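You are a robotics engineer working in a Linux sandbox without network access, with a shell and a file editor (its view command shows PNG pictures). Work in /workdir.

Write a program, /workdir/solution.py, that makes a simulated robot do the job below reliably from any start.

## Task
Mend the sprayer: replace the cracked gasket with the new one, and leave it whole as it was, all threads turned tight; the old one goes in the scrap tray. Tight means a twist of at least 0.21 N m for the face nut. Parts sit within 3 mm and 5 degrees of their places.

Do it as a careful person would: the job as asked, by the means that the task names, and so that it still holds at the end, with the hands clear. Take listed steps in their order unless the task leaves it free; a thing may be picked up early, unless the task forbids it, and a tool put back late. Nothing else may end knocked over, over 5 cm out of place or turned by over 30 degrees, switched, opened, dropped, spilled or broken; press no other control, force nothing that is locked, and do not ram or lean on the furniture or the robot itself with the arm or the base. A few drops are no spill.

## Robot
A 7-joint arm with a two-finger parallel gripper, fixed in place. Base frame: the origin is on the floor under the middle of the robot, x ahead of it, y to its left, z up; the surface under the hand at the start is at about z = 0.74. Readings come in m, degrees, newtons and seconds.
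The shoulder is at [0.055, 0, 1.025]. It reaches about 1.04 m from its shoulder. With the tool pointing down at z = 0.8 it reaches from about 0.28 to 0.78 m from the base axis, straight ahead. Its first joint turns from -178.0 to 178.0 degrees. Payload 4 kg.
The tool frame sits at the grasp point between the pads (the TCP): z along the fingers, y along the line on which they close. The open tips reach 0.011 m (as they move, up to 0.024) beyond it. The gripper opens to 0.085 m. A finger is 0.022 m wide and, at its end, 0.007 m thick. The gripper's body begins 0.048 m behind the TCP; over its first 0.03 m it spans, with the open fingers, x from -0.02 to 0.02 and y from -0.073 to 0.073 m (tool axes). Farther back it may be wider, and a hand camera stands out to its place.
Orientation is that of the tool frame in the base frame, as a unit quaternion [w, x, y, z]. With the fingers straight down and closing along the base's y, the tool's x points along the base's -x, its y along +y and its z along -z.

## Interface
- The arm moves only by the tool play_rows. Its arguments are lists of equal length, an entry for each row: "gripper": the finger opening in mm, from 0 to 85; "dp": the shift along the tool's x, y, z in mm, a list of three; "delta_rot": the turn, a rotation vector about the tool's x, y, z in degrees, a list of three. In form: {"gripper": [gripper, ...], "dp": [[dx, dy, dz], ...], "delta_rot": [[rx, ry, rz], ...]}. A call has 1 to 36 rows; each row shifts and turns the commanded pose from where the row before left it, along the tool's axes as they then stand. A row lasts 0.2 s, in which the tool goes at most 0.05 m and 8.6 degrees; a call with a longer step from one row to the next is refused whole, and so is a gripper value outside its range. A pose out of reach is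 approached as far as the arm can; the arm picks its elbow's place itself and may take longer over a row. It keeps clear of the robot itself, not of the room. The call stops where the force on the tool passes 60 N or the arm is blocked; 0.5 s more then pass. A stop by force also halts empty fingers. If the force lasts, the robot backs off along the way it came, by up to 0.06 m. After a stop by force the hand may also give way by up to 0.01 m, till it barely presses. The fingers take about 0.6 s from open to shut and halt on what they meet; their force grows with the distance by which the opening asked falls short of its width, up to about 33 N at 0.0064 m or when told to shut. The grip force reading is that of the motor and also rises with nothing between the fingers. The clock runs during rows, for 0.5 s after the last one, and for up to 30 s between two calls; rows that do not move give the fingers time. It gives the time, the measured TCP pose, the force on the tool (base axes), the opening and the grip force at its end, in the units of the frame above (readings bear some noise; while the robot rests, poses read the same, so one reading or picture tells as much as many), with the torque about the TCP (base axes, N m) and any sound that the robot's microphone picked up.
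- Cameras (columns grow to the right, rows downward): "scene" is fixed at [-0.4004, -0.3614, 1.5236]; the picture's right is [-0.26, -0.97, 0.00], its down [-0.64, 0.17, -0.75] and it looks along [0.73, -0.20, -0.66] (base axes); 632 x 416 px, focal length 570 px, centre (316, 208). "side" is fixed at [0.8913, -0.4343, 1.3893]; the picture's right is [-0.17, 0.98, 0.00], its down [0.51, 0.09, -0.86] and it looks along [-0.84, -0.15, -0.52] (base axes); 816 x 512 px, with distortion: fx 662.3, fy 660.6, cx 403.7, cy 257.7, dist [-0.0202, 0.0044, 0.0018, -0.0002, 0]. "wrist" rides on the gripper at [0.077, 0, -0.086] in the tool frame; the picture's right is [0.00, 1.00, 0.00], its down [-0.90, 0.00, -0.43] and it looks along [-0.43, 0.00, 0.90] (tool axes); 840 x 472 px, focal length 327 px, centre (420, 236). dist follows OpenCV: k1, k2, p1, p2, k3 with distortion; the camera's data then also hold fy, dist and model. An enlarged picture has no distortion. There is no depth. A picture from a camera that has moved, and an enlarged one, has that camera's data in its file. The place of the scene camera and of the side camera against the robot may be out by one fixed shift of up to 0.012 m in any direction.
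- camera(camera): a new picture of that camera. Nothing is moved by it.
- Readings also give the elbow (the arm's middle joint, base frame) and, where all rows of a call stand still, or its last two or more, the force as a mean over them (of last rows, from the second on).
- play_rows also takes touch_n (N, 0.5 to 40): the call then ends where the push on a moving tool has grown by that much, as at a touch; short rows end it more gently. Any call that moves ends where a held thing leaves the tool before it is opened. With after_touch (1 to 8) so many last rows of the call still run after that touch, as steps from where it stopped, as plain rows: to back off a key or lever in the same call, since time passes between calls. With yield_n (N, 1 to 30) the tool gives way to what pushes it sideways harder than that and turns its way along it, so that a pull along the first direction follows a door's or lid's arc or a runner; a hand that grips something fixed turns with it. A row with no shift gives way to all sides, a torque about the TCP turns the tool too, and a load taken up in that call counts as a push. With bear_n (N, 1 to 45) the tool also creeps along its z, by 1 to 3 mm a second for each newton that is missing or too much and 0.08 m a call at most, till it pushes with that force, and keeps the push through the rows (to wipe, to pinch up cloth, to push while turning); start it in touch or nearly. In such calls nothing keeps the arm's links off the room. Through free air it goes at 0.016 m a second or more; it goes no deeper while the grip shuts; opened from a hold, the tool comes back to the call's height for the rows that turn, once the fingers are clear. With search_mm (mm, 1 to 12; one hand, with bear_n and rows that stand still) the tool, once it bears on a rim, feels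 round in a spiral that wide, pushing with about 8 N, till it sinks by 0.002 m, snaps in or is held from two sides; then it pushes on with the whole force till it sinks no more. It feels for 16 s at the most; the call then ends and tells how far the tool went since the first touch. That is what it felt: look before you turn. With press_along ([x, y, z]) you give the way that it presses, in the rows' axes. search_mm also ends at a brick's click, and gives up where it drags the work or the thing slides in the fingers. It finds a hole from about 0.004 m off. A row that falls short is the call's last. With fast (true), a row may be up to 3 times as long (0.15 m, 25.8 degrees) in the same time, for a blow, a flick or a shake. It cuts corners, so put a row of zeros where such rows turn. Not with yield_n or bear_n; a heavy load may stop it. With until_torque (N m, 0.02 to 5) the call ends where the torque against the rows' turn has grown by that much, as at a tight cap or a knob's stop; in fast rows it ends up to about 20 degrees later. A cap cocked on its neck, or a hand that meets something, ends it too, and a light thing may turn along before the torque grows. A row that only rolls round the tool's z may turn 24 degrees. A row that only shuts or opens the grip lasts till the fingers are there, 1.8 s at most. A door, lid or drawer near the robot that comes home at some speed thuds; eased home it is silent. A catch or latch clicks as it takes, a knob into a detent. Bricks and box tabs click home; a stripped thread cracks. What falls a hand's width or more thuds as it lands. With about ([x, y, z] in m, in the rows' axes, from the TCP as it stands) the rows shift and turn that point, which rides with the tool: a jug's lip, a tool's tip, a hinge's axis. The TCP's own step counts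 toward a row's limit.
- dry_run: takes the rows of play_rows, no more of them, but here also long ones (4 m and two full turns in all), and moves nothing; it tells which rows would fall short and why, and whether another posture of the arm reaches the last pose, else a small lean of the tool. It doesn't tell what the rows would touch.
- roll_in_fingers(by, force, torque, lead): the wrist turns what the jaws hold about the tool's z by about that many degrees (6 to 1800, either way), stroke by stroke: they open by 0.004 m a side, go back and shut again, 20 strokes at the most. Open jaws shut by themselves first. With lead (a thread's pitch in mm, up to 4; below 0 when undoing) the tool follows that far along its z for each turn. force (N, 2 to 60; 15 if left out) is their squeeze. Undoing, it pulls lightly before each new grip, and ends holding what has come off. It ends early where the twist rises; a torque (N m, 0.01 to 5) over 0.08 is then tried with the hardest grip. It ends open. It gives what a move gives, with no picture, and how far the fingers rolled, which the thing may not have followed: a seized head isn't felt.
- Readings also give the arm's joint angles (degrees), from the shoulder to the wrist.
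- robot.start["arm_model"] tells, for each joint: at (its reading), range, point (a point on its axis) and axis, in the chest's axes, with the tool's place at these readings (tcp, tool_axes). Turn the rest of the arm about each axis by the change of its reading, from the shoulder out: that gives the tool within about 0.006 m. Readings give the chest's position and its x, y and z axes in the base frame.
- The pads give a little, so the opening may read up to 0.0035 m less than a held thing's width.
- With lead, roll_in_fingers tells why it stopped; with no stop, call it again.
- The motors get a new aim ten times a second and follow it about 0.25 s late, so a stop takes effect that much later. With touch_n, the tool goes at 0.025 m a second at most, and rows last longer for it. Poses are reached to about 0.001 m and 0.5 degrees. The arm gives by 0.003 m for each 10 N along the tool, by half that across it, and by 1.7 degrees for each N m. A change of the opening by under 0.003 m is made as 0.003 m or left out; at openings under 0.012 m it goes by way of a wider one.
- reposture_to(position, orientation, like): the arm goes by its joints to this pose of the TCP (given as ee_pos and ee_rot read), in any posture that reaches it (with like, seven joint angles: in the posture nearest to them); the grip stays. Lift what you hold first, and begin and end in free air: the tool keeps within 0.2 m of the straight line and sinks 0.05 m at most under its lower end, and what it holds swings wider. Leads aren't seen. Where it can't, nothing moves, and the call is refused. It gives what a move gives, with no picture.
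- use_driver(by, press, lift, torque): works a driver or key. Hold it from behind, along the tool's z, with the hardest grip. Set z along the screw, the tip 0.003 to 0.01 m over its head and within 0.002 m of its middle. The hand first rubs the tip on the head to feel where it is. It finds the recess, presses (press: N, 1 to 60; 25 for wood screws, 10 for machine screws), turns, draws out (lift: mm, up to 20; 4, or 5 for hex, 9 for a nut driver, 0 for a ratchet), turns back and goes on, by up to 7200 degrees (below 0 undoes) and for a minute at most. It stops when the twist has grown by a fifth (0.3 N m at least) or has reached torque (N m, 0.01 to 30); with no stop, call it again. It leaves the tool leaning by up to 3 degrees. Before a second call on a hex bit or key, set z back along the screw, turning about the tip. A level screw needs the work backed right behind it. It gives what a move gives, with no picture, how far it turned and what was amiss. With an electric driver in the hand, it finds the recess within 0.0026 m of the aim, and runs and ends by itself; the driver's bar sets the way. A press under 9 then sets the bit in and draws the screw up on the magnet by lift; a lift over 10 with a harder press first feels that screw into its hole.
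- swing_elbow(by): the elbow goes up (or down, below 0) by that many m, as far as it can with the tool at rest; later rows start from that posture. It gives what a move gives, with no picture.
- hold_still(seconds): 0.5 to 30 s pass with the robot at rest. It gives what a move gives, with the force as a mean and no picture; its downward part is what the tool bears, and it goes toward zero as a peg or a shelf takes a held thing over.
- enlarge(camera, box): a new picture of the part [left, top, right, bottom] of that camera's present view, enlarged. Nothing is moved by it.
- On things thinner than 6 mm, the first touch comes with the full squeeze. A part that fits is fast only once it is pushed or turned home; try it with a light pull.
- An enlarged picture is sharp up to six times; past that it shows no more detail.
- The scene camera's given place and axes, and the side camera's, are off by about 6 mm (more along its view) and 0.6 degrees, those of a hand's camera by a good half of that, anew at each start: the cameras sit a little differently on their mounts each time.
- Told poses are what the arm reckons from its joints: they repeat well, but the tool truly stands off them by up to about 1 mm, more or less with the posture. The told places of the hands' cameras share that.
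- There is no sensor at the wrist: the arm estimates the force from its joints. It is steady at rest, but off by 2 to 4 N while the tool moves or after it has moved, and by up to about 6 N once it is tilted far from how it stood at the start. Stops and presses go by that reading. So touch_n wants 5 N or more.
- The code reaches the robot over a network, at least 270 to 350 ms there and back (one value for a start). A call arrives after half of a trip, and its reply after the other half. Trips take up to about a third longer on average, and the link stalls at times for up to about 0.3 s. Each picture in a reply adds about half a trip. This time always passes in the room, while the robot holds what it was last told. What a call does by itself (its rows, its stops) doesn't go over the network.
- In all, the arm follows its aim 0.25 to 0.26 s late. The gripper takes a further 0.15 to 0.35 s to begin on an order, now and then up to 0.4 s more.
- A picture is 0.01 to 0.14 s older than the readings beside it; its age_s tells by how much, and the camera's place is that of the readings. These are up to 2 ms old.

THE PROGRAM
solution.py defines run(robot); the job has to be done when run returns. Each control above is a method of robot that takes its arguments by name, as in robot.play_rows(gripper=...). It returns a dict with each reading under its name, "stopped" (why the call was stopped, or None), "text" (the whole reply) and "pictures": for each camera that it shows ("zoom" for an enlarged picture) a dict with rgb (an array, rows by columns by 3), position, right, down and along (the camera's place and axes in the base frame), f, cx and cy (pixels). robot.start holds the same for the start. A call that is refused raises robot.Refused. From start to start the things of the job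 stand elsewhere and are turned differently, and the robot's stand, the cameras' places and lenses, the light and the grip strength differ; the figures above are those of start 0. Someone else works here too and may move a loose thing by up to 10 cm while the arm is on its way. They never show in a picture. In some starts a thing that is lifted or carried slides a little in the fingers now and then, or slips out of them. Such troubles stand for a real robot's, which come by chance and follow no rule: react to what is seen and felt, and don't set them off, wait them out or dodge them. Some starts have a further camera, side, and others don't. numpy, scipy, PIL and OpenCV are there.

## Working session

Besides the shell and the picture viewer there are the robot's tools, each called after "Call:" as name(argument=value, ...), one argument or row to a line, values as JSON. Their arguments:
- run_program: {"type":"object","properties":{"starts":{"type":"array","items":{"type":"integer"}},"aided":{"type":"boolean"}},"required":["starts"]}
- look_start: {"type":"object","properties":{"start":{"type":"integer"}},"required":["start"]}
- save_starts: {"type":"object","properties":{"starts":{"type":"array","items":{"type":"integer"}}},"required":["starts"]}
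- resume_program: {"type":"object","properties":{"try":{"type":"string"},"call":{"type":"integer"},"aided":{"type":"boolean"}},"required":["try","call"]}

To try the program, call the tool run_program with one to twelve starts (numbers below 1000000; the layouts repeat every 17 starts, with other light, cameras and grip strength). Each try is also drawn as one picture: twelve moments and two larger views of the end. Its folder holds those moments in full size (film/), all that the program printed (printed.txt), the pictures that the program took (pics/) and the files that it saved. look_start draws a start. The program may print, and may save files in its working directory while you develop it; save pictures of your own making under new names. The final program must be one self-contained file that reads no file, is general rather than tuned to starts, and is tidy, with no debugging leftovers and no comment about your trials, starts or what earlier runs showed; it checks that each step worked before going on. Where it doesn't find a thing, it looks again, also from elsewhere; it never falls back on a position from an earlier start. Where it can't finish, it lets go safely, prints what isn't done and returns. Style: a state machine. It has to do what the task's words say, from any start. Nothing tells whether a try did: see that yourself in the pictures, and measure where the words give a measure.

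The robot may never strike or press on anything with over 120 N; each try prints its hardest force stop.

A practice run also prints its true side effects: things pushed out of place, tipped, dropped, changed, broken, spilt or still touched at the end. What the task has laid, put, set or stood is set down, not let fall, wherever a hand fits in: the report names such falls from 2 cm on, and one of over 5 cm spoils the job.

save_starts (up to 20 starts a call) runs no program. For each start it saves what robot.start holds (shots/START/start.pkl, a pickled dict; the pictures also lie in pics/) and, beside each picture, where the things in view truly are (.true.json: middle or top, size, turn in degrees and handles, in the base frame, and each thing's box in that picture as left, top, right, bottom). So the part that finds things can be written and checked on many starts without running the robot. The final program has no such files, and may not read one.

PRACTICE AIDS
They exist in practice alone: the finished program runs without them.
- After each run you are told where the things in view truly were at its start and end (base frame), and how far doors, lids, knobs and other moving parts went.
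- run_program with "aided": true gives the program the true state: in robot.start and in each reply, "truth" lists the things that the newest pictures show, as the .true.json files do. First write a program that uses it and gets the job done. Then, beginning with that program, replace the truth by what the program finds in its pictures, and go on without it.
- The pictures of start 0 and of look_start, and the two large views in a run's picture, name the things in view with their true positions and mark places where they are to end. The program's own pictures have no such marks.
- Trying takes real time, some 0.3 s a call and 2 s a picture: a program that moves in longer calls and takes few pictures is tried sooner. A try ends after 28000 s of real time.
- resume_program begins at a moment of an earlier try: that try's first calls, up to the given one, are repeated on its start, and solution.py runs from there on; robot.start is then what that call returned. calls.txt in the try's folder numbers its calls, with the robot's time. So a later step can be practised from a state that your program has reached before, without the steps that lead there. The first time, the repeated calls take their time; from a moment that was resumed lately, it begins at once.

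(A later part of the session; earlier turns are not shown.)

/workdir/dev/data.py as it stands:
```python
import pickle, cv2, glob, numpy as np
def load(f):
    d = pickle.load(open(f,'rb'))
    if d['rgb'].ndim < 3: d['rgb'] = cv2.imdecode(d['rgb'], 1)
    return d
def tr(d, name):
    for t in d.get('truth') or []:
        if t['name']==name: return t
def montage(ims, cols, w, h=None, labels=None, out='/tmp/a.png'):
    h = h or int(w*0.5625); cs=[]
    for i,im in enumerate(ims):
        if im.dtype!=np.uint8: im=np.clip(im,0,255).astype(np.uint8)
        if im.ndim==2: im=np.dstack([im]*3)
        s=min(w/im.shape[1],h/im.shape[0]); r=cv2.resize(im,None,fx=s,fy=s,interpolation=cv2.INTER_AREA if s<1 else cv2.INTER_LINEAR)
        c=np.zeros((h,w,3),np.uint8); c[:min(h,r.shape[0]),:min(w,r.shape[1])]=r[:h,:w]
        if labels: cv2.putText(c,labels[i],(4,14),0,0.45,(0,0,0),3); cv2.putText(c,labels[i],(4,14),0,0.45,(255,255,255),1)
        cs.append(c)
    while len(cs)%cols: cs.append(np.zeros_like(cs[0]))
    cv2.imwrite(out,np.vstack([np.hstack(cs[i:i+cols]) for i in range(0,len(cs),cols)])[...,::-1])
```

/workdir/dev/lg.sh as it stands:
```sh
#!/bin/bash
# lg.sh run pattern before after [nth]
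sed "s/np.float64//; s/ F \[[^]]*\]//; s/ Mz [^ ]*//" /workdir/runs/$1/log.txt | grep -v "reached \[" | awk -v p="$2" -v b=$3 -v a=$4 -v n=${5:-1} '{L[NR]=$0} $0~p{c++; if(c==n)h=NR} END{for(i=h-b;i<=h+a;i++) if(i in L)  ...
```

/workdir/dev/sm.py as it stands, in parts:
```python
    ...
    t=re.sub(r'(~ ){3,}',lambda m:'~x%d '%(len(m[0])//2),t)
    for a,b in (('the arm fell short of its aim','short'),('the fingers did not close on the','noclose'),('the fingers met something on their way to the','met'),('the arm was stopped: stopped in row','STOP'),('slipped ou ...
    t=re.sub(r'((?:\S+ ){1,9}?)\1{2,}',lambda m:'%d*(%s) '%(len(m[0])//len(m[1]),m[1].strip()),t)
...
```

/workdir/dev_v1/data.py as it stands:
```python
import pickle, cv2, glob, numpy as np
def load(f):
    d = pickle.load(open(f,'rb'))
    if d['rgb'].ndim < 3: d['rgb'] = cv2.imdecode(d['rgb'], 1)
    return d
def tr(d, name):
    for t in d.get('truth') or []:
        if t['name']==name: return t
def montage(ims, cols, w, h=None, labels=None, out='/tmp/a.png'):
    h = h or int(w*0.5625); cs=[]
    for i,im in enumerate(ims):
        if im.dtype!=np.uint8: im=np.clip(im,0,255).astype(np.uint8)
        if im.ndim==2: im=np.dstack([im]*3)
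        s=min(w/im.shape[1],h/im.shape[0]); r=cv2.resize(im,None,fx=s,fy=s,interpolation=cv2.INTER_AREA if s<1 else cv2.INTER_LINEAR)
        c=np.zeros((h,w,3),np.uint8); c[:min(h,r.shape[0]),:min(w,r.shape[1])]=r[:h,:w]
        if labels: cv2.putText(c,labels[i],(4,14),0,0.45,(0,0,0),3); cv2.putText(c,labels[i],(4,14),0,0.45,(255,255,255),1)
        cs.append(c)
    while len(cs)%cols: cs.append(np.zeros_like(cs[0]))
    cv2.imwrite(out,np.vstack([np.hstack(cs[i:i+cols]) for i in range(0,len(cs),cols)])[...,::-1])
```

View /tmp/a.png

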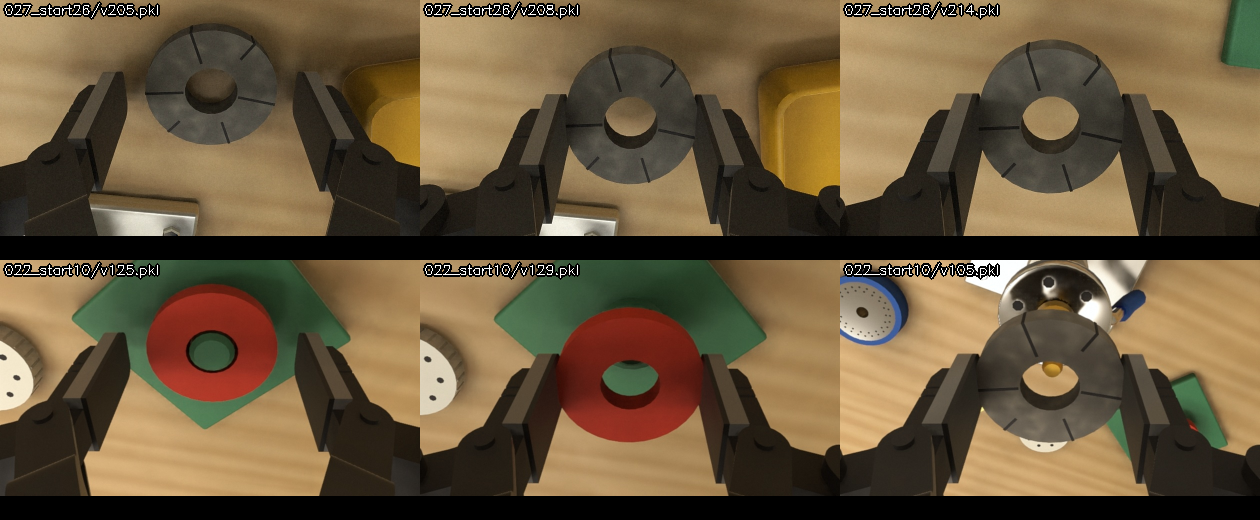

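```bash
cd /workdir/dev; ./lg.sh 027_start23 "marks 0.03" 6 0 | grep fit; ./lg.sh 027_start27 "marks 0.03" 12 3 | cut -c1-150;  W=300 ./lg.sh 027_start21 "arm was blocked" 16 0 | cut -c1-260; python - <<'E'
from data import *
import re
def last(run,pat,k=0):
    T=open('../runs/%s/log.txt'%run).read(); T=T[:T.index(pat)]
    return '../runs/%s/v%03d.pkl'%(run,int(re.findall(r'#(\d+) enlarge',T)[-1-k]))
fs=[last('027_start23','marks 0.03'),last('027_start27','marks 0.03'),last('027_start22','marks 0.48'),last('027_start25','STATE pick'),last('027_start26','marks 0.14'),last('027_start21','no longer there',1)]
montage([load(f)['rgb'] for f in fs],3,420,260,[f[8:] for f in fs])
E
```

```text
fit spray face ok e1.00 c0.98 t0.2 [126.2, -579.8, 746.7] err [-156.8, 33.2, -164.3] tt 1   0.1s
fit spray face NONE e0.33 c0.02 t3.7 [301.0, -616.3, 861.5] err [-10.0, 44.7, -49.5] tt 3  seat [1.2, -1.5, -2.6] 0.6s
fit spray face NONE e0.44 c0.00 t22.3 [302.0, -615.1, 858.0] err [-9.0, 45.9, -53.0] tt 3  seat [2.2, -0.3, -6.2] 0.6s
#61 play 1  [299.1, -615.8, 925.7] j7 6.5 gap 85.2 0.1 
#62 camera 
#63 enlarge [360, 3, 527, 170]
fit spray face ok e0.98 c0.99 t0.2 [311.5, -689.5, 747.1] err [0.5, -28.5, -163.9] tt 3   0.2s
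STATE pick spray face
#64 play 3  [311.2, -688.2, 925.4] j7 -16.6 gap 74.4 0.0 
#65 play 3  [312.9, -689.5, 812.3] j7 -14.9 gap 74.4 0.0 
#66 enlarge [348, 176, 506, 335]
fit spray face ok e1.00 c0.98 t0.2 [311.7, -689.7, 747.2] err [0.7, -28.7, -163.8] tt 3   0.1s
#67 enlarge [347, 176, 506, 334]
PRINT marks 0.03 tt 3
#68 play 4  [312.4, -689.3, 964.7] j7 -15.9 gap 74.4 0.0 
#69 play 5  [309.5, -677.0, 965.3] j7 -1.2 gap 74.4 0.0 
#70 play 4  [310.9, -685.0, 832.3] j7 -0.1 gap 74.4 0.0 
#364 play 36  [-689.4, 117.5, 960.2] j7 92.4 gap 82.4 0.1 out of reach, approached as far as the arm can: row 1 (row 1: joint 1 at its end (1 is at the shoulder); short by 0.039 m and 0.0 degrees)
#365 play 36  [-689.9, 117.9, 959.6] j7 93.6 gap 82.4 0.0 out of reach, approached as far as the arm can: row 1 (row 1: joint 1 at its end (1 is at the shoulder); short by 0.039 m and 0.0 degrees)
#366 play 36  [-689.7, 117.8, 959.8] j7 93.1 gap 82.4 0.1 out of reach, approached as far as the arm can: row 1 (row 1: joint 1 at its end (1 is at the shoulder); short by 0.039 m and 0.0 degrees)
#367 play 36  [-689.2, 117.6, 960.3] j7 92.0 gap 82.4 0.0 out of reach, approached as far as the arm can: row 1 (row 1: joint 1 at its end (1 is at the shoulder); short by 0.039 m and 0.0 degrees)
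#368 play 36  [-689.4, 117.2, 960.2] j7 91.8 gap 82.4 0.1 out of reach, approached as far as the arm can: row 1 (row 1: joint 1 at its end (1 is at the shoulder); short by 0.039 m and 0.0 degrees)
#369 play 36  [-689.4, 117.0, 960.2] j7 92.1 gap 82.4 0.1 out of reach, approached as far as the arm can: row 1 (row 1: joint 1 at its end (1 is at the shoulder); short by 0.038 m and 0.0 degrees)
#370 play 36  [-689.4, 116.6, 960.3] j7 91.6 gap 82.4 0.0 out of reach, approached as far as the arm can: row 1 (row 1: joint 1 at its end (1 is at the shoulder); short by 0.038 m and 0.0 degrees)
#371 play 36  [-689.0, 116.3, 960.6] j7 90.5 gap 82.8 0.1 out of reach, approached as far as the arm can: row 1 (row 1: joint 1 at its end (1 is at the shoulder); short by 0.038 m and 0.0 degrees)
#372 play 36  [-689.2, 115.9, 960.4] j7 90.5 gap 82.8 0.0 out of reach, approached as far as the arm can: row 1 (row 1: joint 1 at its end (1 is at the shoulder); short by 0.037 m and 0.0 degrees)
#373 play 36  [-689.0, 115.3, 960.7] j7 89.2 gap 82.8 0.0 out of reach, approached as far as the arm can: row 1 (row 1: joint 1 at its end (1 is at the shoulder); short by 0.037 m and 0.0 degrees)
#374 play 36  [-689.3, 115.1, 960.3] j7 89.6 gap 82.8 0.1 out of reach, approached as far as the arm can: row 1 (row 1: joint 1 at its end (1 is at the shoulder); short by 0.037 m and 0.0 degrees)
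#375 play 36  [-689.1, 113.7, 960.7] j7 87.6 gap 82.8 0.1 out of reach, approached as far as the arm can: row 1 (row 1: joint 1 at its end (1 is at the shoulder); short by 0.037 m and 0.0 degrees)
#376 play 36  [-689.4, 113.9, 960.5] j7 88.0 gap 82.8 0.1 out of reach, approached as far as the arm can: row 1 (row 1: joint 1 at its end (1 is at the shoulder); short by 0.037 m and 0.0 degrees)
#377 play 36  [-689.3, 114.5, 960.6] j7 87.9 gap 82.8 0.1 out of reach, approached as far as the arm can: row 1 (row 1: joint 1 at its end (1 is at the shoulder); short by 0.036 m and 0.0 degrees)
#378 play 36  [-689.3, 114.4, 960.9] j7 87.3 gap 82.8 0.0 out of reach, approached as far as the arm can: row 1 (row 1: joint 1 at its end (1 is at the shoulder); short by 0.036 m and 0.0 degrees)
#379 play 36  [-688.8, 114.0, 961.2] j7 85.8 gap 82.8 0.0 out of reach, approached as far as the arm can: row 1 (row 1: joint 1 at its end (1 is at the shoulder); short by 0.036 m and 0.0 degrees)
#380 play 36  [-690.6, 106.3, 960.2] j7 85.1 gap 84.2 0.1 out of reach, approached as far as the arm can: row 1 (row 1: joint 1 at its end (1 is at the shoulder); short by 0.031 m and 0.0 degrees) / stops so far: 1 / stopped in row 2: the arm was blocked (hand
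```

View /tmp/a.png

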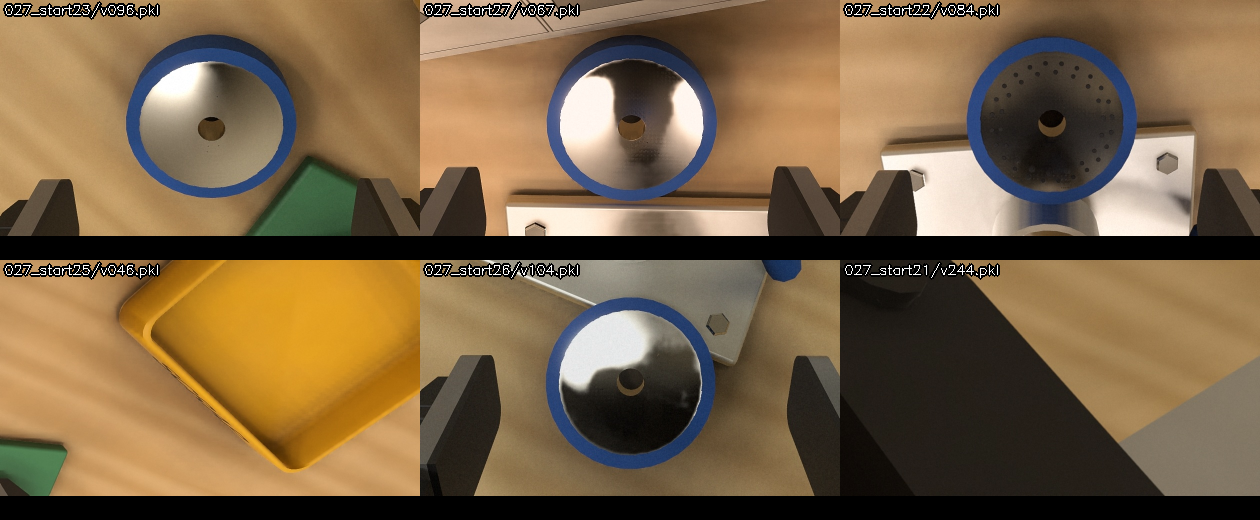

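```bash
cd /workdir/dev; wc -l p*.py; cat build.sh; cat p1_model.py p2_vision.py
```

```text
  221 p1_model.py
  238 p2_vision.py
  124 p3_bench.py
  197 p4_robot.py
  523 p5_job.py
 1303 total
#!/bin/bash
cd /workdir/dev; cat p1_model.py p2_vision.py p3_bench.py p4_robot.py p5_job.py "$@" > ../solution.py; python -c "import ast;ast.parse(open('../solution.py').read())"; python -m pyflakes ../solution.py 2>/dev/null | head; wc -l ../solution.py
"""Mend the sprayer: replace its cracked gasket and screw it together again.

The sprayer is a head with an upright stem that carries, from below, a gasket, a flow disc, a spray
face and a nut. A state machine takes the stack off, puts the cracked gasket into the scrap tray,
builds the stack again on the new gasket and tightens the nut. Everything is located with the wrist
camera, which is calibrated on the sprayer first. Lengths are in metres, angles in degrees.
"""
from collections import Counter
from enum import Enum, auto
from itertools import product
from typing import NamedTuple

import cv2
import numpy as np
from scipy.optimize import least_squares
from scipy.spatial.transform import Rotation

# ---------------------------------------------------------------------------------------------
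# The things of the job
# ---------------------------------------------------------------------------------------------


class Colour(NamedTuple):
    """Logarithms of red/green, blue/green and brightness, all relative to the bench's wood."""
    tint: tuple
    spread: tuple
    light: tuple = (-9.0, 9.0)
    glare: float = 0.0   # how much a washed-out pixel counts as this colour


WOOD = Colour((0.0, 0.0), (0.12, 0.16), (-1.2, 0.6))
BRASS = Colour((0.05, -0.56), (0.22, 0.28), glare=0.5)
BLUE = Colour((-0.55, 0.82), (0.32, 0.38))
RED = Colour((0.83, 0.07), (0.32, 0.32))
YELLOW = Colour((0.12, -1.12), (0.3, 0.66))
STEEL = Colour((-0.15, 0.26), (0.19, 0.17), (-0.65, 9.0))
GREY = Colour((-0.13, 0.22), (0.15, 0.15), (-1.6, -0.15))


class Part(NamedTuple):
    """A flat ring that goes on the stem."""
    name: str
    radius: float
    thick: float
    side: float      # how far down from the top it keeps its full radius
    seat: float      # height of its underside above the head
    circles: tuple   # radii of the further edges on its top, the hole first
    band: tuple      # radii between which the top has the part's colour
    colour: Colour
    marks: tuple = ()   # radii between which only one of its sides has small dark marks
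    marked: int = 1     # that side: 1 for the upper one, with spray holes, -1 for the lower, with a neck


OLD = Part("cracked gasket", 0.026, 0.008, 0.008, 0.0, (0.01035,), (0.013, 0.024), GREY)
NEW = Part("new gasket", 0.026, 0.008, 0.008, 0.0, (0.01035,), (0.013, 0.024), RED)
DISC = Part("flow disc", 0.0236, 0.009, 0.009, 0.008, (0.0046,), (0.007, 0.0215), STEEL, (0.015, 0.017))
FACE = Part("spray face", 0.029, 0.014, 0.014, 0.017, (0.0046, 0.0245), (0.0257, 0.028), BLUE,
            (0.017, 0.021))
NUT = Part("face nut", 0.015, 0.015, 0.011, 0.031, (0.00425,), (0.006, 0.0135), BRASS, (0.007, 0.01), -1)
WORN = (OLD, DISC, FACE, NUT)
MENDED = (NEW, DISC, FACE, NUT)

BENCH_ABOUT = 0.74          # the bench's height until it has been felt
HEAD_HEIGHT = 0.100         # head above the bench
STEM_HEIGHT = 0.043         # stem's tip above the head
THREAD_LENGTH = 0.0075      # how far the nut travels on its thread
PITCH = 0.00125
TIGHT = 0.21                # N m
TRAY_SIZE = np.array([0.140, 0.110])
TRAY_FLOOR, TRAY_RIM = 0.004, 0.024
SPRAYER_OUTLINE = ((0.068, 0.085), (0.033, 0.115), (0.010, 0.143))   # radius, height: lever, head, stem

# ---------------------------------------------------------------------------------------------
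# Geometry
# ---------------------------------------------------------------------------------------------

UP = np.array([0.0, 0.0, 1.0])
SHOULDER = np.array([0.055, 0.0, 1.025])
WRIST_BEHIND = 0.3095       # from the TCP back to the wrist joint
WRIST_REACH = 0.727         # from the shoulder to the wrist joint, the elbow still bent
CAMERA_AT = np.array([0.0768, 0.0, -0.0855])
CAMERA_AXES = np.array([[0.0, -0.9023, -0.4310], [1.0, 0.0, 0.0], [0.0, -0.4310, 0.9023]])


class Pose(NamedTuple):
    """A part's middle and the axis out of its upper side."""
    centre: np.ndarray
    axis: np.ndarray

    @property
    def tilt(self):
        return angle_between(self.axis, UP)

    @property
    def on_edge(self):
        return abs(self.axis[2]) < 0.5

    @property
    def upside_down(self):
        return self.axis[2] <= -0.5


def unit(vector):
    return vector / np.maximum(np.linalg.norm(vector, axis=-1, keepdims=True), 1e-12)


def wrap(angle):
    return (angle + 180.0) % 360.0 - 180.0


def angle_between(a, b):
    return np.degrees(np.arccos(np.clip(a @ b, -1.0, 1.0)))


def apart(a, b):
    """Distance on the ground plan."""
    return np.linalg.norm(np.asarray(a)[..., :2] - np.asarray(b)[..., :2], axis=-1)


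def at_height(point, z):
    return np.array([point[0], point[1], z])


def level(angle):
    """The level unit vector of this heading."""
    return np.array([np.cos(np.radians(angle)), np.sin(np.radians(angle)), 0.0])


def heading(point):
    return np.degrees(np.arctan2(point[1] - SHOULDER[1], point[0] - SHOULDER[0]))


def yaw_of(axes):
    return np.degrees(np.arctan2(axes[1, 0], axes[0, 0]))


def turned(axis, angle):
    return Rotation.from_rotvec(np.asarray(axis) * np.radians(angle)).as_matrix()


def swung(a, b):
    """The shortest rotation from direction a to direction b."""
    return turned(unit(np.cross(a, b)), angle_between(a, b))


def rotation_vector(matrix):
    return Rotation.from_matrix(matrix).as_rotvec(degrees=True)


def pointing_down(yaw):
    """Tool axes with the fingers straight down and the camera towards this heading."""
    return np.column_stack([level(yaw), np.cross(-UP, level(yaw)), -UP])


def reachable(position, axes):
    return np.linalg.norm(position - WRIST_BEHIND * axes[:, 2] - SHOULDER) <= WRIST_REACH


def leaning_out(position, axes, angle):
    """The axes with the fingers swung away from the robot."""
    return turned(level(heading(position) - 90.0), angle) @ axes


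def within_reach(position, axes):
    """The axes, leaning out no more than it takes to reach this position."""
    leans = (leaning_out(position, axes, angle) for angle in range(60))
    return next((lean for lean in leans if reachable(position, lean)), axes)


def finger_reach(gap):
    """How far the tips stand beyond the TCP: the fingers swing on parallel links."""
    return np.sqrt(0.0575 ** 2 - (gap / 2 - 0.0055) ** 2) - 0.0333


def lattice(xs, ys, zs):
    return np.array(list(product(xs, ys, zs)), float)


def steps(half, step):
    """Values from -half to half, with zero among them."""
    count = int(round(half / step))
    return np.arange(-count, count + 1) * step


def finger_points(gap, tip):
    """Outline of the finger on the tool's +y side, with its links."""
    return np.vstack([
        lattice((-0.011, 0.0, 0.011), (gap / 2, gap / 2 + 0.008), (tip,)),
        lattice((-0.012, 0.012), (gap / 2, gap / 2 + 0.014), (tip - 0.014,)),
        lattice((-0.017, 0.017), (gap / 2, gap / 2 + 0.026), (tip - 0.04,)),
        lattice((-0.02, 0.02), (0.02, 0.073), (-0.048,))])


def hand_points(gap, tip):
    """Outline of the whole hand in the tool frame."""
    finger = finger_points(gap, tip)
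    ring = np.array([level(angle) for angle in range(0, 360, 30)])
    return np.vstack([
        finger, finger * [1, -1, 1], 0.043 * ring - 0.08 * UP, 0.052 * ring - 0.15 * UP,
        0.055 * ring - 0.25 * UP, CAMERA_AT + lattice((-0.016, 0.016), (-0.02, 0.02), (0.012, -0.015)),
        lattice((0.085,), (-0.045, 0.0, 0.045), (-0.15,))])


def rim(centre, axis, radius, count):
    """Points round a circle and their outward directions; centre and axis may be arrays of many."""
    axis = np.asarray(axis)
    first = unit(np.cross(axis, [0.6, 0.8, 0.001]))[..., None, :]
    second = np.cross(axis[..., None, :], first)
    angle = np.linspace(0, 2 * np.pi, count, endpoint=False)[:, None]
    outward = np.cos(angle) * first + np.sin(angle) * second
    return np.asarray(centre)[..., None, :] + radius * outward, outward


# Axes that a part may have when it has come to rest on something, the upright one first.
LEANS = np.array([turned(level(direction), tilt) @ UP
                  for tilt, count in ((0, 1), (9, 6), (18, 12), (28, 16))
                  for direction in np.linspace(0, 360, count, endpoint=False)])

ON_EDGE = np.array([level(direction) for direction in range(0, 180, 10)])


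# ---------------------------------------------------------------------------------------------
# Seeing
# ---------------------------------------------------------------------------------------------


def tints(rgb):
    red, green, blue = np.moveaxis(np.log(cv2.blur(rgb.astype(np.float32), (3, 3)) + 8), -1, 0)
    return np.dstack([red - green, blue - green, (red + green + blue) / 3])


def wood_tint(rgb):
    """The colour of the bench in this picture; it stands for the light and the camera's cast."""
    tint = tints(rgb).reshape(-1, 3)
    woody = np.all((tint > [0.02, -0.75, 4.4]) & (tint < [0.42, -0.15, 9.0]), axis=1)
    return np.median(tint[woody], axis=0) if woody.any() else np.array([0.2, -0.35, 5.1])


class Camera:
    """A pinhole camera; mount is its error (shift, rotation vector) in its own axes."""

    def __init__(self, origin, axes, focal, middle, mount=np.zeros(6)):
        axes = Rotation.from_matrix(axes).as_matrix()
        self.origin = origin + axes @ mount[:3]
        self.axes = axes @ Rotation.from_rotvec(mount[3:]).as_matrix()
        self.focal, self.middle = focal, np.asarray(middle, float)

    @staticmethod
    def of(picture):
        axes = np.column_stack([picture["right"], picture["down"], picture["along"]])
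        return Camera(np.array(picture["position"]), axes, picture["f"], (picture["cx"], picture["cy"]))

    def local(self, points):
        return (points - self.origin) @ self.axes

    def project(self, points):
        """Column and row as array indices; points behind the camera land far outside."""
        local = self.local(points)
        return self.middle - 0.5 + self.focal * local[..., :2] / np.maximum(local[..., 2:], 1e-4)

    def on_plane(self, pixel, z):
        ray = self.axes @ np.append((np.asarray(pixel) + 0.5 - self.middle) / self.focal, 1.0)
        return self.origin + ray * (z - self.origin[2]) / min(ray[2], -1e-6)

    def scale(self, point):
        """Pixels per metre at this point."""
        return self.focal / max(self.local(point)[2], 0.02)


class View(Camera):
    """A picture with its camera."""

    def __init__(self, picture, wood, mount=np.zeros(6)):
        told = Camera.of(picture)
        super().__init__(told.origin, told.axes, told.focal, told.middle, mount)
        self.tint = tints(picture["rgb"]) - wood
        self.tone = np.log(picture["rgb"].astype(np.float32) + 40)
        self.open = np.ones(self.tint.shape[:2], np.uint8)

    def hide(self, points, margin):
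        """Leave out what lies behind the hull of these points."""
        hull = cv2.convexHull(np.clip(self.project(points), -2e4, 2e4).astype(np.int32))
        cv2.fillConvexPoly(self.open, hull, 0)
        cv2.polylines(self.open, [hull], True, 0, max(1, int(2 * margin * self.scale(points[0]))))

    def pick(self, image, pixels):
        """The image's values at these pixels, zero outside."""
        column, row = np.moveaxis(np.rint(np.clip(pixels, -9, 9999)).astype(np.int32), -1, 0)
        height, width = image.shape[:2]
        values = image[np.clip(row, 0, height - 1), np.clip(column, 0, width - 1)]
        values[(column < 0) | (column >= width) | (row < 0) | (row >= height)] = 0
        return values

    def shows(self, points):
        return self.pick(self.open, self.project(points)) > 0

    def likeness(self, colour):
        """From 0 to 1 for each pixel: how much it has this colour."""
        off = (((self.tint[..., :2] - colour.tint) / colour.spread) ** 2).sum(-1)
        lit = (self.tint[..., 2] > colour.light[0]) & (self.tint[..., 2] < colour.light[1])
        alike = np.maximum(np.exp(-0.5 * off ** 2) * lit, colour.glare * (self.tint[..., 2] > 0.1))
        return (alike * self.open).astype(np.float32)


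class Fit(NamedTuple):
    pose: Pose
    edges: float    # share of the part's visible edges that the picture has
    colour: float   # share of its top that has its colour

    @property
    def good(self):
        return self.edges > max(0.62, 1 - self.colour / 2) and self.colour > 0.35


def part_edges(view, part, centre, axis, density):
    """Where a part's circular edges fall in the picture: pixels, normals, and which can be seen."""
    front = axis * np.copysign(1, ((view.origin - centre) * axis).sum(-1, keepdims=True))
    body, end = axis * (part.thick - part.side) / 2, front * part.thick / 2
    circles = [(body + front * part.side / 2, part.radius, 4), (body - front * part.side / 2, part.radius, 4),
               (end, part.circles[0], 2), *((end, radius, 3) for radius in part.circles[1:])]
    pixels, normals, seen = [], [], []
    for index, (shift, radius, weight) in enumerate(circles):
        points, outward = rim(centre + shift, axis, radius, weight * density)
        pixel = view.project(points)
        along = unit(np.roll(pixel, -1, -2) - np.roll(pixel, 1, -2))
        facing = (unit(view.origin - points) * outward).sum(-1) > 0.1
        pixels.append(pixel)
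        normals.append(along[..., ::-1] * [1, -1])
        seen.append((view.pick(view.open, pixel) > 0) & (facing | (index != 1)))
    return np.concatenate(pixels, -2), np.concatenate(normals, -2), np.concatenate(seen, -1)


def colour_share(view, likeness, part, centre, axis, count):
    """How much the part has its colour where the light falls: on top, or on its wall if it stands on edge."""
    body = centre + axis * (part.thick - part.side) / 2
    top = body + axis * np.sign(axis[..., 2:]) * part.side / 2
    top = np.concatenate([rim(top, axis, radius, count)[0] for radius in part.band], -2)
    across = unit(np.cross(axis, UP + unit(view.origin - centre)))[..., None, :]
    angle = np.linspace(-0.9, 0.9, 2 * count)[:, None]
    wall = np.sin(angle) * across + np.cos(angle) * np.cross(across, axis[..., None, :])
    on_edge = np.abs(axis[..., None, 2:]) < 0.5
    pixels = view.project(np.where(on_edge, body[..., None, :] + part.radius * wall, top))
    return view.pick(likeness, pixels).sum(-1) / np.maximum(view.pick(view.open, pixels).sum(-1), count)


def rate_poses(view, likeness, part, centres, axes, spacing):
    """For many poses at once: how well edges and colour agree with the picture, to their spacing."""
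    blur = max(0.7, 0.6 * spacing * view.scale(centres.mean(0)))
    down, across = np.gradient(cv2.GaussianBlur(view.tone, (0, 0), blur) * blur, axis=(0, 1))
    tensor = np.dstack([(across * across).sum(-1), (across * down).sum(-1), (down * down).sum(-1)])
    ratings = []
    for first in range(0, len(centres), 2000):
        centre, axis = centres[first:first + 2000], axes[first:first + 2000]
        pixels, normals, seen = part_edges(view, part, centre, axis, 7)
        x, y = np.moveaxis(normals, -1, 0)
        power = (view.pick(tensor, pixels) * np.stack([x * x, 2 * x * y, y * y], -1)).sum(-1)
        strength = np.sqrt(np.maximum(power, 0))
        edges = (seen * strength / (strength + 0.06)).sum(-1) / np.maximum(seen.sum(-1), 30)
        ratings.append(edges + 0.4 * colour_share(view, likeness, part, centre, axis, 10))
    return np.concatenate(ratings)


def nearest_edges(tone, pixels, normals, reach):
    """Along each normal, how far off the strongest nearby edge lies, and whether there is one."""
    along = steps(reach + 1.5, 0.5)
    line = (pixels[:, None] + normals[:, None] * along[:, None]).astype(np.float32)
    profile = cv2.remap(tone, line[..., 0], line[..., 1], cv2.INTER_LINEAR, None, cv2.BORDER_REPLICATE)
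    slope = np.linalg.norm(profile[:, 2:] - profile[:, :-2], axis=2)
    before, here, after, along = slope[:, :-2], slope[:, 1:-1], slope[:, 2:], along[2:-2]
    peaks = here * ((here >= before) & (here >= after))
    best = np.argmax(np.sqrt(peaks) * np.exp(-0.5 * (along / reach) ** 2), axis=1)
    index = np.arange(len(best)), best
    bend = np.minimum(before[index] - 2 * here[index] + after[index], -1e-6)
    return along[best] + np.clip(0.25 * (before[index] - after[index]) / bend, -0.5, 0.5), peaks[index] > 0.03


def refine_pose(view, likeness, part, pose, tilt_play):
    """Pull a pose onto the picture's edges; tilt_play is how far its axis is expected to be out."""
    tone = cv2.GaussianBlur(view.tone, (0, 0), 0.8)
    scale = view.scale(pose.centre)
    sideways = rim(np.zeros(3), pose.axis, 1.0, 4)[1][:2]

    def posed(x):
        return Pose(pose.centre + x[:3] / 1000, unit(pose.axis + np.radians(x[3:]) @ sideways))

    def misfit(x, found, normals, used):
        off = ((part_edges(view, part, *posed(x), 20)[0] - found) * normals).sum(-1)[used]
        return np.concatenate([off / max(0.7, 0.00015 * scale), np.repeat(x[3:], 9) / tilt_play / 3])

    x = np.zeros(5)
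    for reach in (0.0016, 0.0011, 0.0007, 0.0004):
        pixels, normals, seen = part_edges(view, part, *posed(x), 20)
        off, there = nearest_edges(tone, pixels, normals, max(1.5, reach * scale))
        x = least_squares(misfit, x, loss="cauchy", max_nfev=12,
                          args=(pixels + normals * off[:, None], normals, seen & there)).x
    pixels, normals, seen = part_edges(view, part, *posed(x), 20)
    near = max(1.0, 0.0003 * scale)
    off, there = nearest_edges(tone, pixels, normals, 1.5 * near)
    edges = (seen & there & (np.abs(off) < near)).sum() / max(seen.sum(), 100)
    return Fit(posed(x), edges, colour_share(view, likeness, part, *posed(x), 24))


def fit_part(view, part, centres, axes=(UP,), tilt_play=3.0, spacing=0.001):
    """The part's pose, starting from the best of these centres and axes; None if it is not there."""
    centres, axes = np.repeat(centres, len(axes), axis=0), np.tile(axes, (len(centres), 1))
    likeness = view.likeness(part.colour)
    ratings = rate_poses(view, likeness, part, centres, axes, spacing)
    fits = []
    for _ in range(3):
        best = np.argmax(ratings)
        fits.append(refine_pose(view, likeness, part, Pose(centres[best], axes[best]), tilt_play))
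        if fits[-1].good and fits[-1].edges > 0.85:
            break
        ratings[(np.linalg.norm(centres - centres[best], axis=1) < 0.003) & (axes @ axes[best] > 0.99)] = -1
    good = [fit for fit in fits if fit.good]
    return max(good, key=lambda fit: fit.edges).pose if good else None


def mark_share(view, part, pose):
    """The share of the part's top, all round, that has small dark marks."""
    size = 2 * int(0.0025 * view.scale(pose.centre)) + 3
    dark = cv2.morphologyEx(cv2.GaussianBlur(view.tone.mean(-1), (0, 0), 1), cv2.MORPH_BLACKHAT,
                            cv2.getStructuringElement(cv2.MORPH_ELLIPSE, (size, size))) * view.open
    top = pose.centre + pose.axis * part.thick / 2
    rings = [rim(top, pose.axis, radius, 180)[0] for radius in np.linspace(*part.marks, 9)]
    return np.mean(view.pick(dark, view.project(np.array(rings))).max(0) > 0.1)


def turned_over(part, pose):
    """The pose with the other side up and the part's wide body where it is."""
    return Pose(pose.centre + pose.axis * (part.thick - part.side), -pose.axis)


def around(view, point, sideways, depth, spacing=0.001):
    """Centres near a point: a level grid, repeated along the line of sight."""
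    sight = (view.origin - point) / (view.origin - point)[2]
    grid = lattice(steps(sideways, spacing), steps(sideways, spacing), steps(depth, 4 * spacing))
    return point + grid * [1, 1, 0] + grid[:, 2:] * sight


def solve_mount(pictures, sightings, height):
    """The wrist camera's mounting error, and the true place of a point seen from several sides.

    sightings holds the point in the camera's frame for each picture; its height was felt.
    """
    def misfit(x):
        mount, point = x[:6], np.append(x[6:], height)
        rows = [mount[:3] / 0.004, mount[3:] / np.radians(0.4)]
        for (origin, axes), seen in zip(pictures, sightings):
            off = Camera(origin, axes, 1.0, (0, 0), mount).local(point) - seen
            deep = off @ unit(seen)
            rows += [(off - deep * unit(seen)) / 0.00015, [deep / 0.0006]]
        return np.concatenate(rows)

    start = np.mean([origin + axes @ seen for (origin, axes), seen in zip(pictures, sightings)], axis=0)
    solved = least_squares(misfit, np.r_[np.zeros(6), start[:2]], x_scale=1e-3, loss="soft_l1")
    return solved.x[:6], np.append(solved.x[6:], height), np.sqrt(np.mean(solved.fun[6:] ** 2))
```

```bash
cd /workdir/dev; cat p3_bench.py p4_robot.py
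```

```text
# ---------------------------------------------------------------------------------------------
# The bench
# ---------------------------------------------------------------------------------------------

CELL = 0.003
CELLS = np.dstack(np.meshgrid(steps(0.96, CELL), steps(0.96, CELL), indexing="ij")) + SHOULDER[:2]
RANGE = apart(CELLS, SHOULDER)


def plan_pixels(view, z):
    """Where each cell of the ground plan, raised to this height, falls in the picture."""
    return view.project(np.dstack([CELLS, np.full(RANGE.shape, z)]))


def distance_outside(mask):
    """For each cell of the mask, the distance to the nearest cell outside it."""
    return CELL * cv2.distanceTransform(mask.astype(np.uint8), cv2.DIST_L2, 5)


def sightings(view, part, z, count):
    """The likeliest middles of a part whose top lies near height z, by its colour alone."""
    plan = view.pick(view.likeness(part.colour), plan_pixels(view, z))
    radius = np.hypot(*np.meshgrid(*[steps(part.radius + 0.02, CELL)] * 2))
    band = (radius > part.band[0] - CELL / 2) & (radius < part.band[1] + CELL / 2)
    halo = (radius > part.radius + 0.008) & (radius < part.radius + 0.02)
    score = cv2.filter2D(plan, -1, band / band.sum() - halo / halo.sum()) * (RANGE > 0.25) * (RANGE < 0.92)
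    found = []
    while len(found) < count and score.max() > 0.15:
        found.append(at_height(CELLS.reshape(-1, 2)[score.argmax()], z - part.thick / 2))
        score[apart(CELLS, found[-1]) < part.radius + 0.005] = 0
    return found


class Tray(NamedTuple):
    centre: np.ndarray
    yaw: float   # heading of its long sides

    def margin(self, points):
        """How far these points lie inside the rim; below zero outside."""
        local = (np.asarray(points)[..., :2] - self.centre[:2]) @ turned(UP, self.yaw)[:2, :2]
        return (TRAY_SIZE / 2 - np.abs(local)).min(-1)


def find_tray(view, bench_z):
    """The rectangle of the tray's size that fits the yellow in the picture best, or None."""
    yellow = np.where(view.likeness(YELLOW) > 0.3, 1.0, -1.0) * view.open
    plan = view.pick(yellow.astype(np.float32), plan_pixels(view, bench_z + 0.8 * TRAY_RIM))
    patch = np.dstack(np.meshgrid(*[steps(0.105, CELL)] * 2, indexing="ij"))
    best, tray = 0.6, None
    for yaw in range(0, 180, 5):
        margin = Tray(np.zeros(3), yaw).margin(patch)
        shape = np.sign(margin) * (margin > -0.012)
        score = cv2.filter2D(plan, -1, shape / np.abs(shape).sum()) * (RANGE < 0.92)
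        if score.max() > best:
            centre = at_height(CELLS.reshape(-1, 2)[score.argmax()], bench_z + TRAY_FLOOR)
            best, tray = score.max(), Tray(centre, yaw)
    return tray


class Bench:
    """What is known of the bench: its height, its bare wood and the things that stand on it."""

    def __init__(self):
        self.z = BENCH_ABOUT
        self.bare = np.zeros(RANGE.shape, bool)
        self.stem = None
        self.tray = None

    @property
    def head(self):
        return self.z + HEAD_HEIGHT

    @property
    def tip(self):
        return self.head + STEM_HEIGHT

    def seat(self, part):
        """The middle of a part that sits in its place on the stem."""
        return at_height(self.stem, self.head + part.seat + part.thick / 2)

    def on_stem(self, part, centre):
        return apart(centre, self.stem) < part.circles[0] and centre[2] > self.head

    def update(self, view):
        pixels = plan_pixels(view, self.z)
        seen = (view.pick(view.open, pixels) > 0) & (apart(CELLS, view.origin) < 2 * (view.origin[2] - self.z))
        wood = cv2.medianBlur((view.likeness(WOOD) > 0.35).astype(np.uint8), 5)
        self.bare[seen] = view.pick(wood, pixels)[seen] > 0

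    def occupy(self, part, centre):
        self.bare[apart(CELLS, centre) < part.radius] = False

    def free_places(self, gasket, aslant):
        """A cost for setting a part down on each cell: near the sprayer, but clear of all things.

        A slanting hand needs more room, and a place nearer to the robot.
        """
        room, away = distance_outside(self.bare), apart(CELLS, self.stem)
        cost = away + 3 * np.maximum(0.085 - room, 0) + 3 * np.maximum(0.14 - away, 0)
        cost += 2 * np.maximum(RANGE - apart(self.stem, SHOULDER), 0)
        cost += aslant * 10 * (np.maximum(0.25 - away, 0) + np.maximum(RANGE - 0.47, 0))
        for end in (gasket, self.tray and self.tray.centre):
            if end is not None:
                lane = np.min([apart(CELLS, point) for point in np.linspace(self.stem, end, 6)], axis=0)
                cost += 2 * np.maximum(0.1 - lane, 0)
        return np.where((room > 0.055) & (away > 0.11) & (RANGE > 0.38) & (RANGE < 0.7), cost, np.inf)

    def heights(self, part, centre):
        """A generous outline of all that stands on the bench except this part, cell by cell."""
        in_tray = self.tray.margin(CELLS) if self.tray else np.full(RANGE.shape, -1.0)
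        clutter = ~self.bare & (in_tray < 0) & (apart(CELLS, centre) > part.radius + 0.008)
        large = distance_outside(distance_outside(clutter) < 0.08) < 0.08
        height = np.max([0.015 * clutter, TRAY_RIM * (np.abs(in_tray - 0.002) < 0.007),
                         np.minimum(1.5 * distance_outside(large), 0.3)], axis=0)
        for radius, top in SPRAYER_OUTLINE:
            height = np.maximum(height, top * (apart(CELLS, self.stem) < radius))
        return self.z + height


def cell_of(points):
    index = np.rint((np.asarray(points)[..., :2] - CELLS[0, 0]) / CELL).astype(int)
    return tuple(np.moveaxis(np.clip(index, 0, len(CELLS) - 1), -1, 0))


# ---------------------------------------------------------------------------------------------
# The hand and its camera
# ---------------------------------------------------------------------------------------------

WIDE_OPEN = 0.085
FINGER_ROOM = 0.016     # by how much the open fingers are wider than a part


class Mishap(Exception):
    """A step did not work; the state machine recovers from it."""


class Hand:
    """The arm and the gripper, moved by poses in the base frame."""

    def __init__(self, robot):
        self.robot = robot
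        self.opening = WIDE_OPEN
        self.load = None    # the part between the fingers
        self.grip = None    # its pose in the tool frame
        self.bias = np.zeros(3)     # of the position's reading against the camera's steadier one
        self.note(robot.start)

    def note(self, reply):
        """Take over the readings; returns why the call stopped, if it did."""
        self.position = np.array(reply["ee_pos"]) - self.bias
        self.axes = Rotation.from_quat(np.roll(reply["ee_rot"], -1)).as_matrix()
        self.gap, self.twist, self.wrist = reply["finger_gap"], reply["moment"][2], reply["joint angles"][6]
        stopped = reply["stopped"] or ""
        if self.load and ("left the tool" in stopped or not self.spans(self.load)):
            part, self.load = self.load, None
            raise Mishap(f"the {part.name} slipped out of the fingers")
        return stopped

    def spans(self, part):
        return -0.006 < self.gap - 2 * part.radius < 0.003

    def play(self, shifts, turns, **options):
        return self.note(self.robot.play_rows(
            gripper=[1000 * self.opening] * len(shifts), dp=(1000 * np.array(shifts)).tolist(),
            delta_rot=np.array(turns).tolist(), **options))

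    def pause(self, rows=3, **options):
        return self.play(np.zeros((rows, 3)), np.zeros((rows, 3)), **options)

    def fingers(self, opening):
        self.opening = min(opening, WIDE_OPEN)
        self.pause()

    def turn(self, angle):
        """Turn slowly about the fingers' axis, clockwise from above; returns the twist read then."""
        self.play(np.zeros((3, 3)), np.tile((0.0, 0.0, angle / 3), (3, 1)))
        return self.twist

    def way_to(self, position, axes, step):
        """Rows for a straight move; the hand spins the way that keeps its last joint in range."""
        swing = swung(self.axes[:, 2], axes[:, 2])
        spin = yaw_of((swing @ self.axes).T @ axes)
        spin += 360 * round((self.wrist - spin - wrap(heading(position) - heading(self.position))) / 360)
        swing, shift = rotation_vector(swing), position - self.position
        count = int(max(np.linalg.norm(shift) / step, np.hypot(spin, np.linalg.norm(swing)) / 8)) + 1
        way = [turned(swing, t) @ self.axes @ turned(UP, spin * t) for t in np.linspace(0, 1, count + 1)]
        return ([shift @ now / count for now in way[:-1]],
                [rotation_vector(now.T @ then) for now, then in zip(way, way[1:])])

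    def move(self, position, axes=None, step=None, touch=None):
        """Go straight to a pose. With touch (N), stop at a contact and tell whether there was one."""
        axes = within_reach(position, self.axes if axes is None else axes)
        shifts, turns = self.way_to(position, axes, step or (0.025 if self.load else 0.04))
        for first in range(0, len(shifts), 36):
            stopped = self.play(shifts[first:first + 36], turns[first:first + 36],
                                **({"touch_n": touch} if touch else {}))
            if stopped and touch:
                return True
            if stopped:
                raise Mishap(f"the arm was stopped: {stopped}")
        if not touch and np.linalg.norm(self.position - position) > 0.008:
            raise Mishap("the arm fell short of its aim")
        return False

    def sink(self, depth, touch=6):
        """Creep straight down until something is felt; tells whether it was."""
        return self.move(self.position - depth * UP, step=0.002, touch=touch)

    def travel(self, position, axes, safe_z):
        """Rise to a safe height, go across, and come down."""
        if apart(position, self.position) > 0.012 or angle_between(axes[:, 0], self.axes[:, 0]) > 12:
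            if self.position[2] < safe_z - 0.003:
                self.move(at_height(self.position, safe_z))
            if position[2] < safe_z:
                self.move(at_height(position, safe_z), axes)
        self.move(position, axes)

    def grasp(self, part):
        self.fingers(0.0)
        if not self.spans(part):
            raise Mishap(f"the fingers did not close on the {part.name}")
        self.load = part

    def release(self, part):
        self.load = None
        self.fingers(2 * part.radius + FINGER_ROOM - 0.002)

    def roll(self, by, **options):
        """Turn the nut stroke by stroke, following its thread; returns why it stopped."""
        self.load = None
        stopped = self.note(self.robot.roll_in_fingers(by=by, lead=1000 * PITCH * np.sign(by), **options))
        self.opening = 0.0 if "still held" in stopped else self.gap
        return stopped

    def held_pose(self):
        return Pose(self.position + self.axes @ self.grip.centre, self.axes @ self.grip.axis)


class Eye:
    """The wrist camera."""

    def __init__(self, robot, hand):
        self.robot, self.hand = robot, hand
        self.mount = np.zeros(6)
        self.wood = None
        picture = robot.start["pictures"]["wrist"]
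        self.focal, self.middle = picture["f"], (picture["cx"], picture["cy"])
        self.size = np.array(picture["rgb"].shape[1::-1])

    def view(self, picture):
        """The picture without the fingers. Its pose is steadier than the hand's own reading."""
        hand, told = self.hand, Camera.of(picture)
        hand.axes = Rotation.from_matrix(told.axes @ CAMERA_AXES.T).as_matrix()
        position = told.origin - hand.axes @ CAMERA_AT
        hand.bias, hand.position = hand.bias + 0.2 * (hand.position - position), position
        if self.wood is None:
            self.wood = wood_tint(picture["rgb"])
        view = View(picture, self.wood, self.mount)
        finger = finger_points(hand.gap, finger_reach(hand.gap))
        for side in (1, -1):
            view.hide(hand.position + finger * [1, side, 1] @ hand.axes.T, 0.001)
        return view

    def overview(self):
        view = self.view(self.robot.camera(camera="wrist")["pictures"]["wrist"])
        if self.hand.load:
            (centre, axis), part = self.hand.held_pose(), self.hand.load
            ends = centre + np.outer((0.5, -0.5), axis * part.thick)
            view.hide(rim(ends, np.tile(axis, (2, 1)), part.radius, 16)[0].reshape(-1, 3), 0.005)
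        return view

    def close_up(self, point, half=0.042):
        """An enlarged view round a point; None if the camera does not have it in its field."""
        hand = self.hand
        camera = Camera(hand.position + hand.axes @ CAMERA_AT, hand.axes @ CAMERA_AXES,
                        self.focal, self.middle, self.mount)
        pixel, reach = camera.project(point), half * camera.scale(point)
        if np.any(pixel < 5) or np.any(pixel > self.size - 5):
            return None
        box = np.clip([pixel - reach, pixel + reach], 0, self.size).astype(int)
        return self.view(self.robot.enlarge(camera="wrist", box=box.ravel().tolist())["pictures"]["zoom"])

    def check(self, part, pose, play=0.005):
        """The part's exact pose if it is about where it is expected, else None."""
        view = self.close_up(pose.centre)
        return view and fit_part(view, part, around(view, pose.centre, play, 0.004), (pose.axis,))

    def search(self, part, centre, floor):
        """The part's pose from a rough sighting, however it rests; None if it is something else."""
        view = self.close_up(centre, 0.06)
        if not view:
            return None
        standing = view.on_plane(view.project(centre), floor + part.radius)
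        pose = (fit_part(view, part, around(view, centre, 0.009, 0.02))
                or fit_part(view, part, around(view, centre, 0.012, 0.016, 0.002), LEANS, 20, 0.002)
                or fit_part(view, part, around(view, standing, 0.024, 0.008, 0.002), ON_EDGE, 6, 0.002))
        if pose and pose.on_edge and pose.axis @ level(heading(pose.centre)) > 0:
            return turned_over(part, pose)
        return pose

    def shows_underside(self, part, pose):
        """Whether a part that was taken to lie upright lies the other way up."""
        if not part.marks or pose.on_edge or pose.upside_down:
            return False
        return (mark_share(self.close_up(pose.centre), part, pose) > 0.15) != (part.marked > 0)

    def check_grip(self):
        """Measure how the load sits in the fingers, where it may have slid; tells whether it was seen."""
        hand = self.hand
        centre, axis = hand.held_pose()
        view = self.close_up(centre)
        for play, swing in ((0.003, 6), (0.016, 45)):
            centres = centre + lattice(steps(play, 0.001), (0.0,), steps(play, 0.001)) @ hand.axes.T
            axes = [turned(hand.axes[:, 1], angle) @ axis for angle in steps(swing, 3)]
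            pose = fit_part(view, hand.load, centres, axes, 8)
            if pose:
                hand.grip = Pose((pose.centre - hand.position) @ hand.axes, pose.axis @ hand.axes)
                return True
        return False
```

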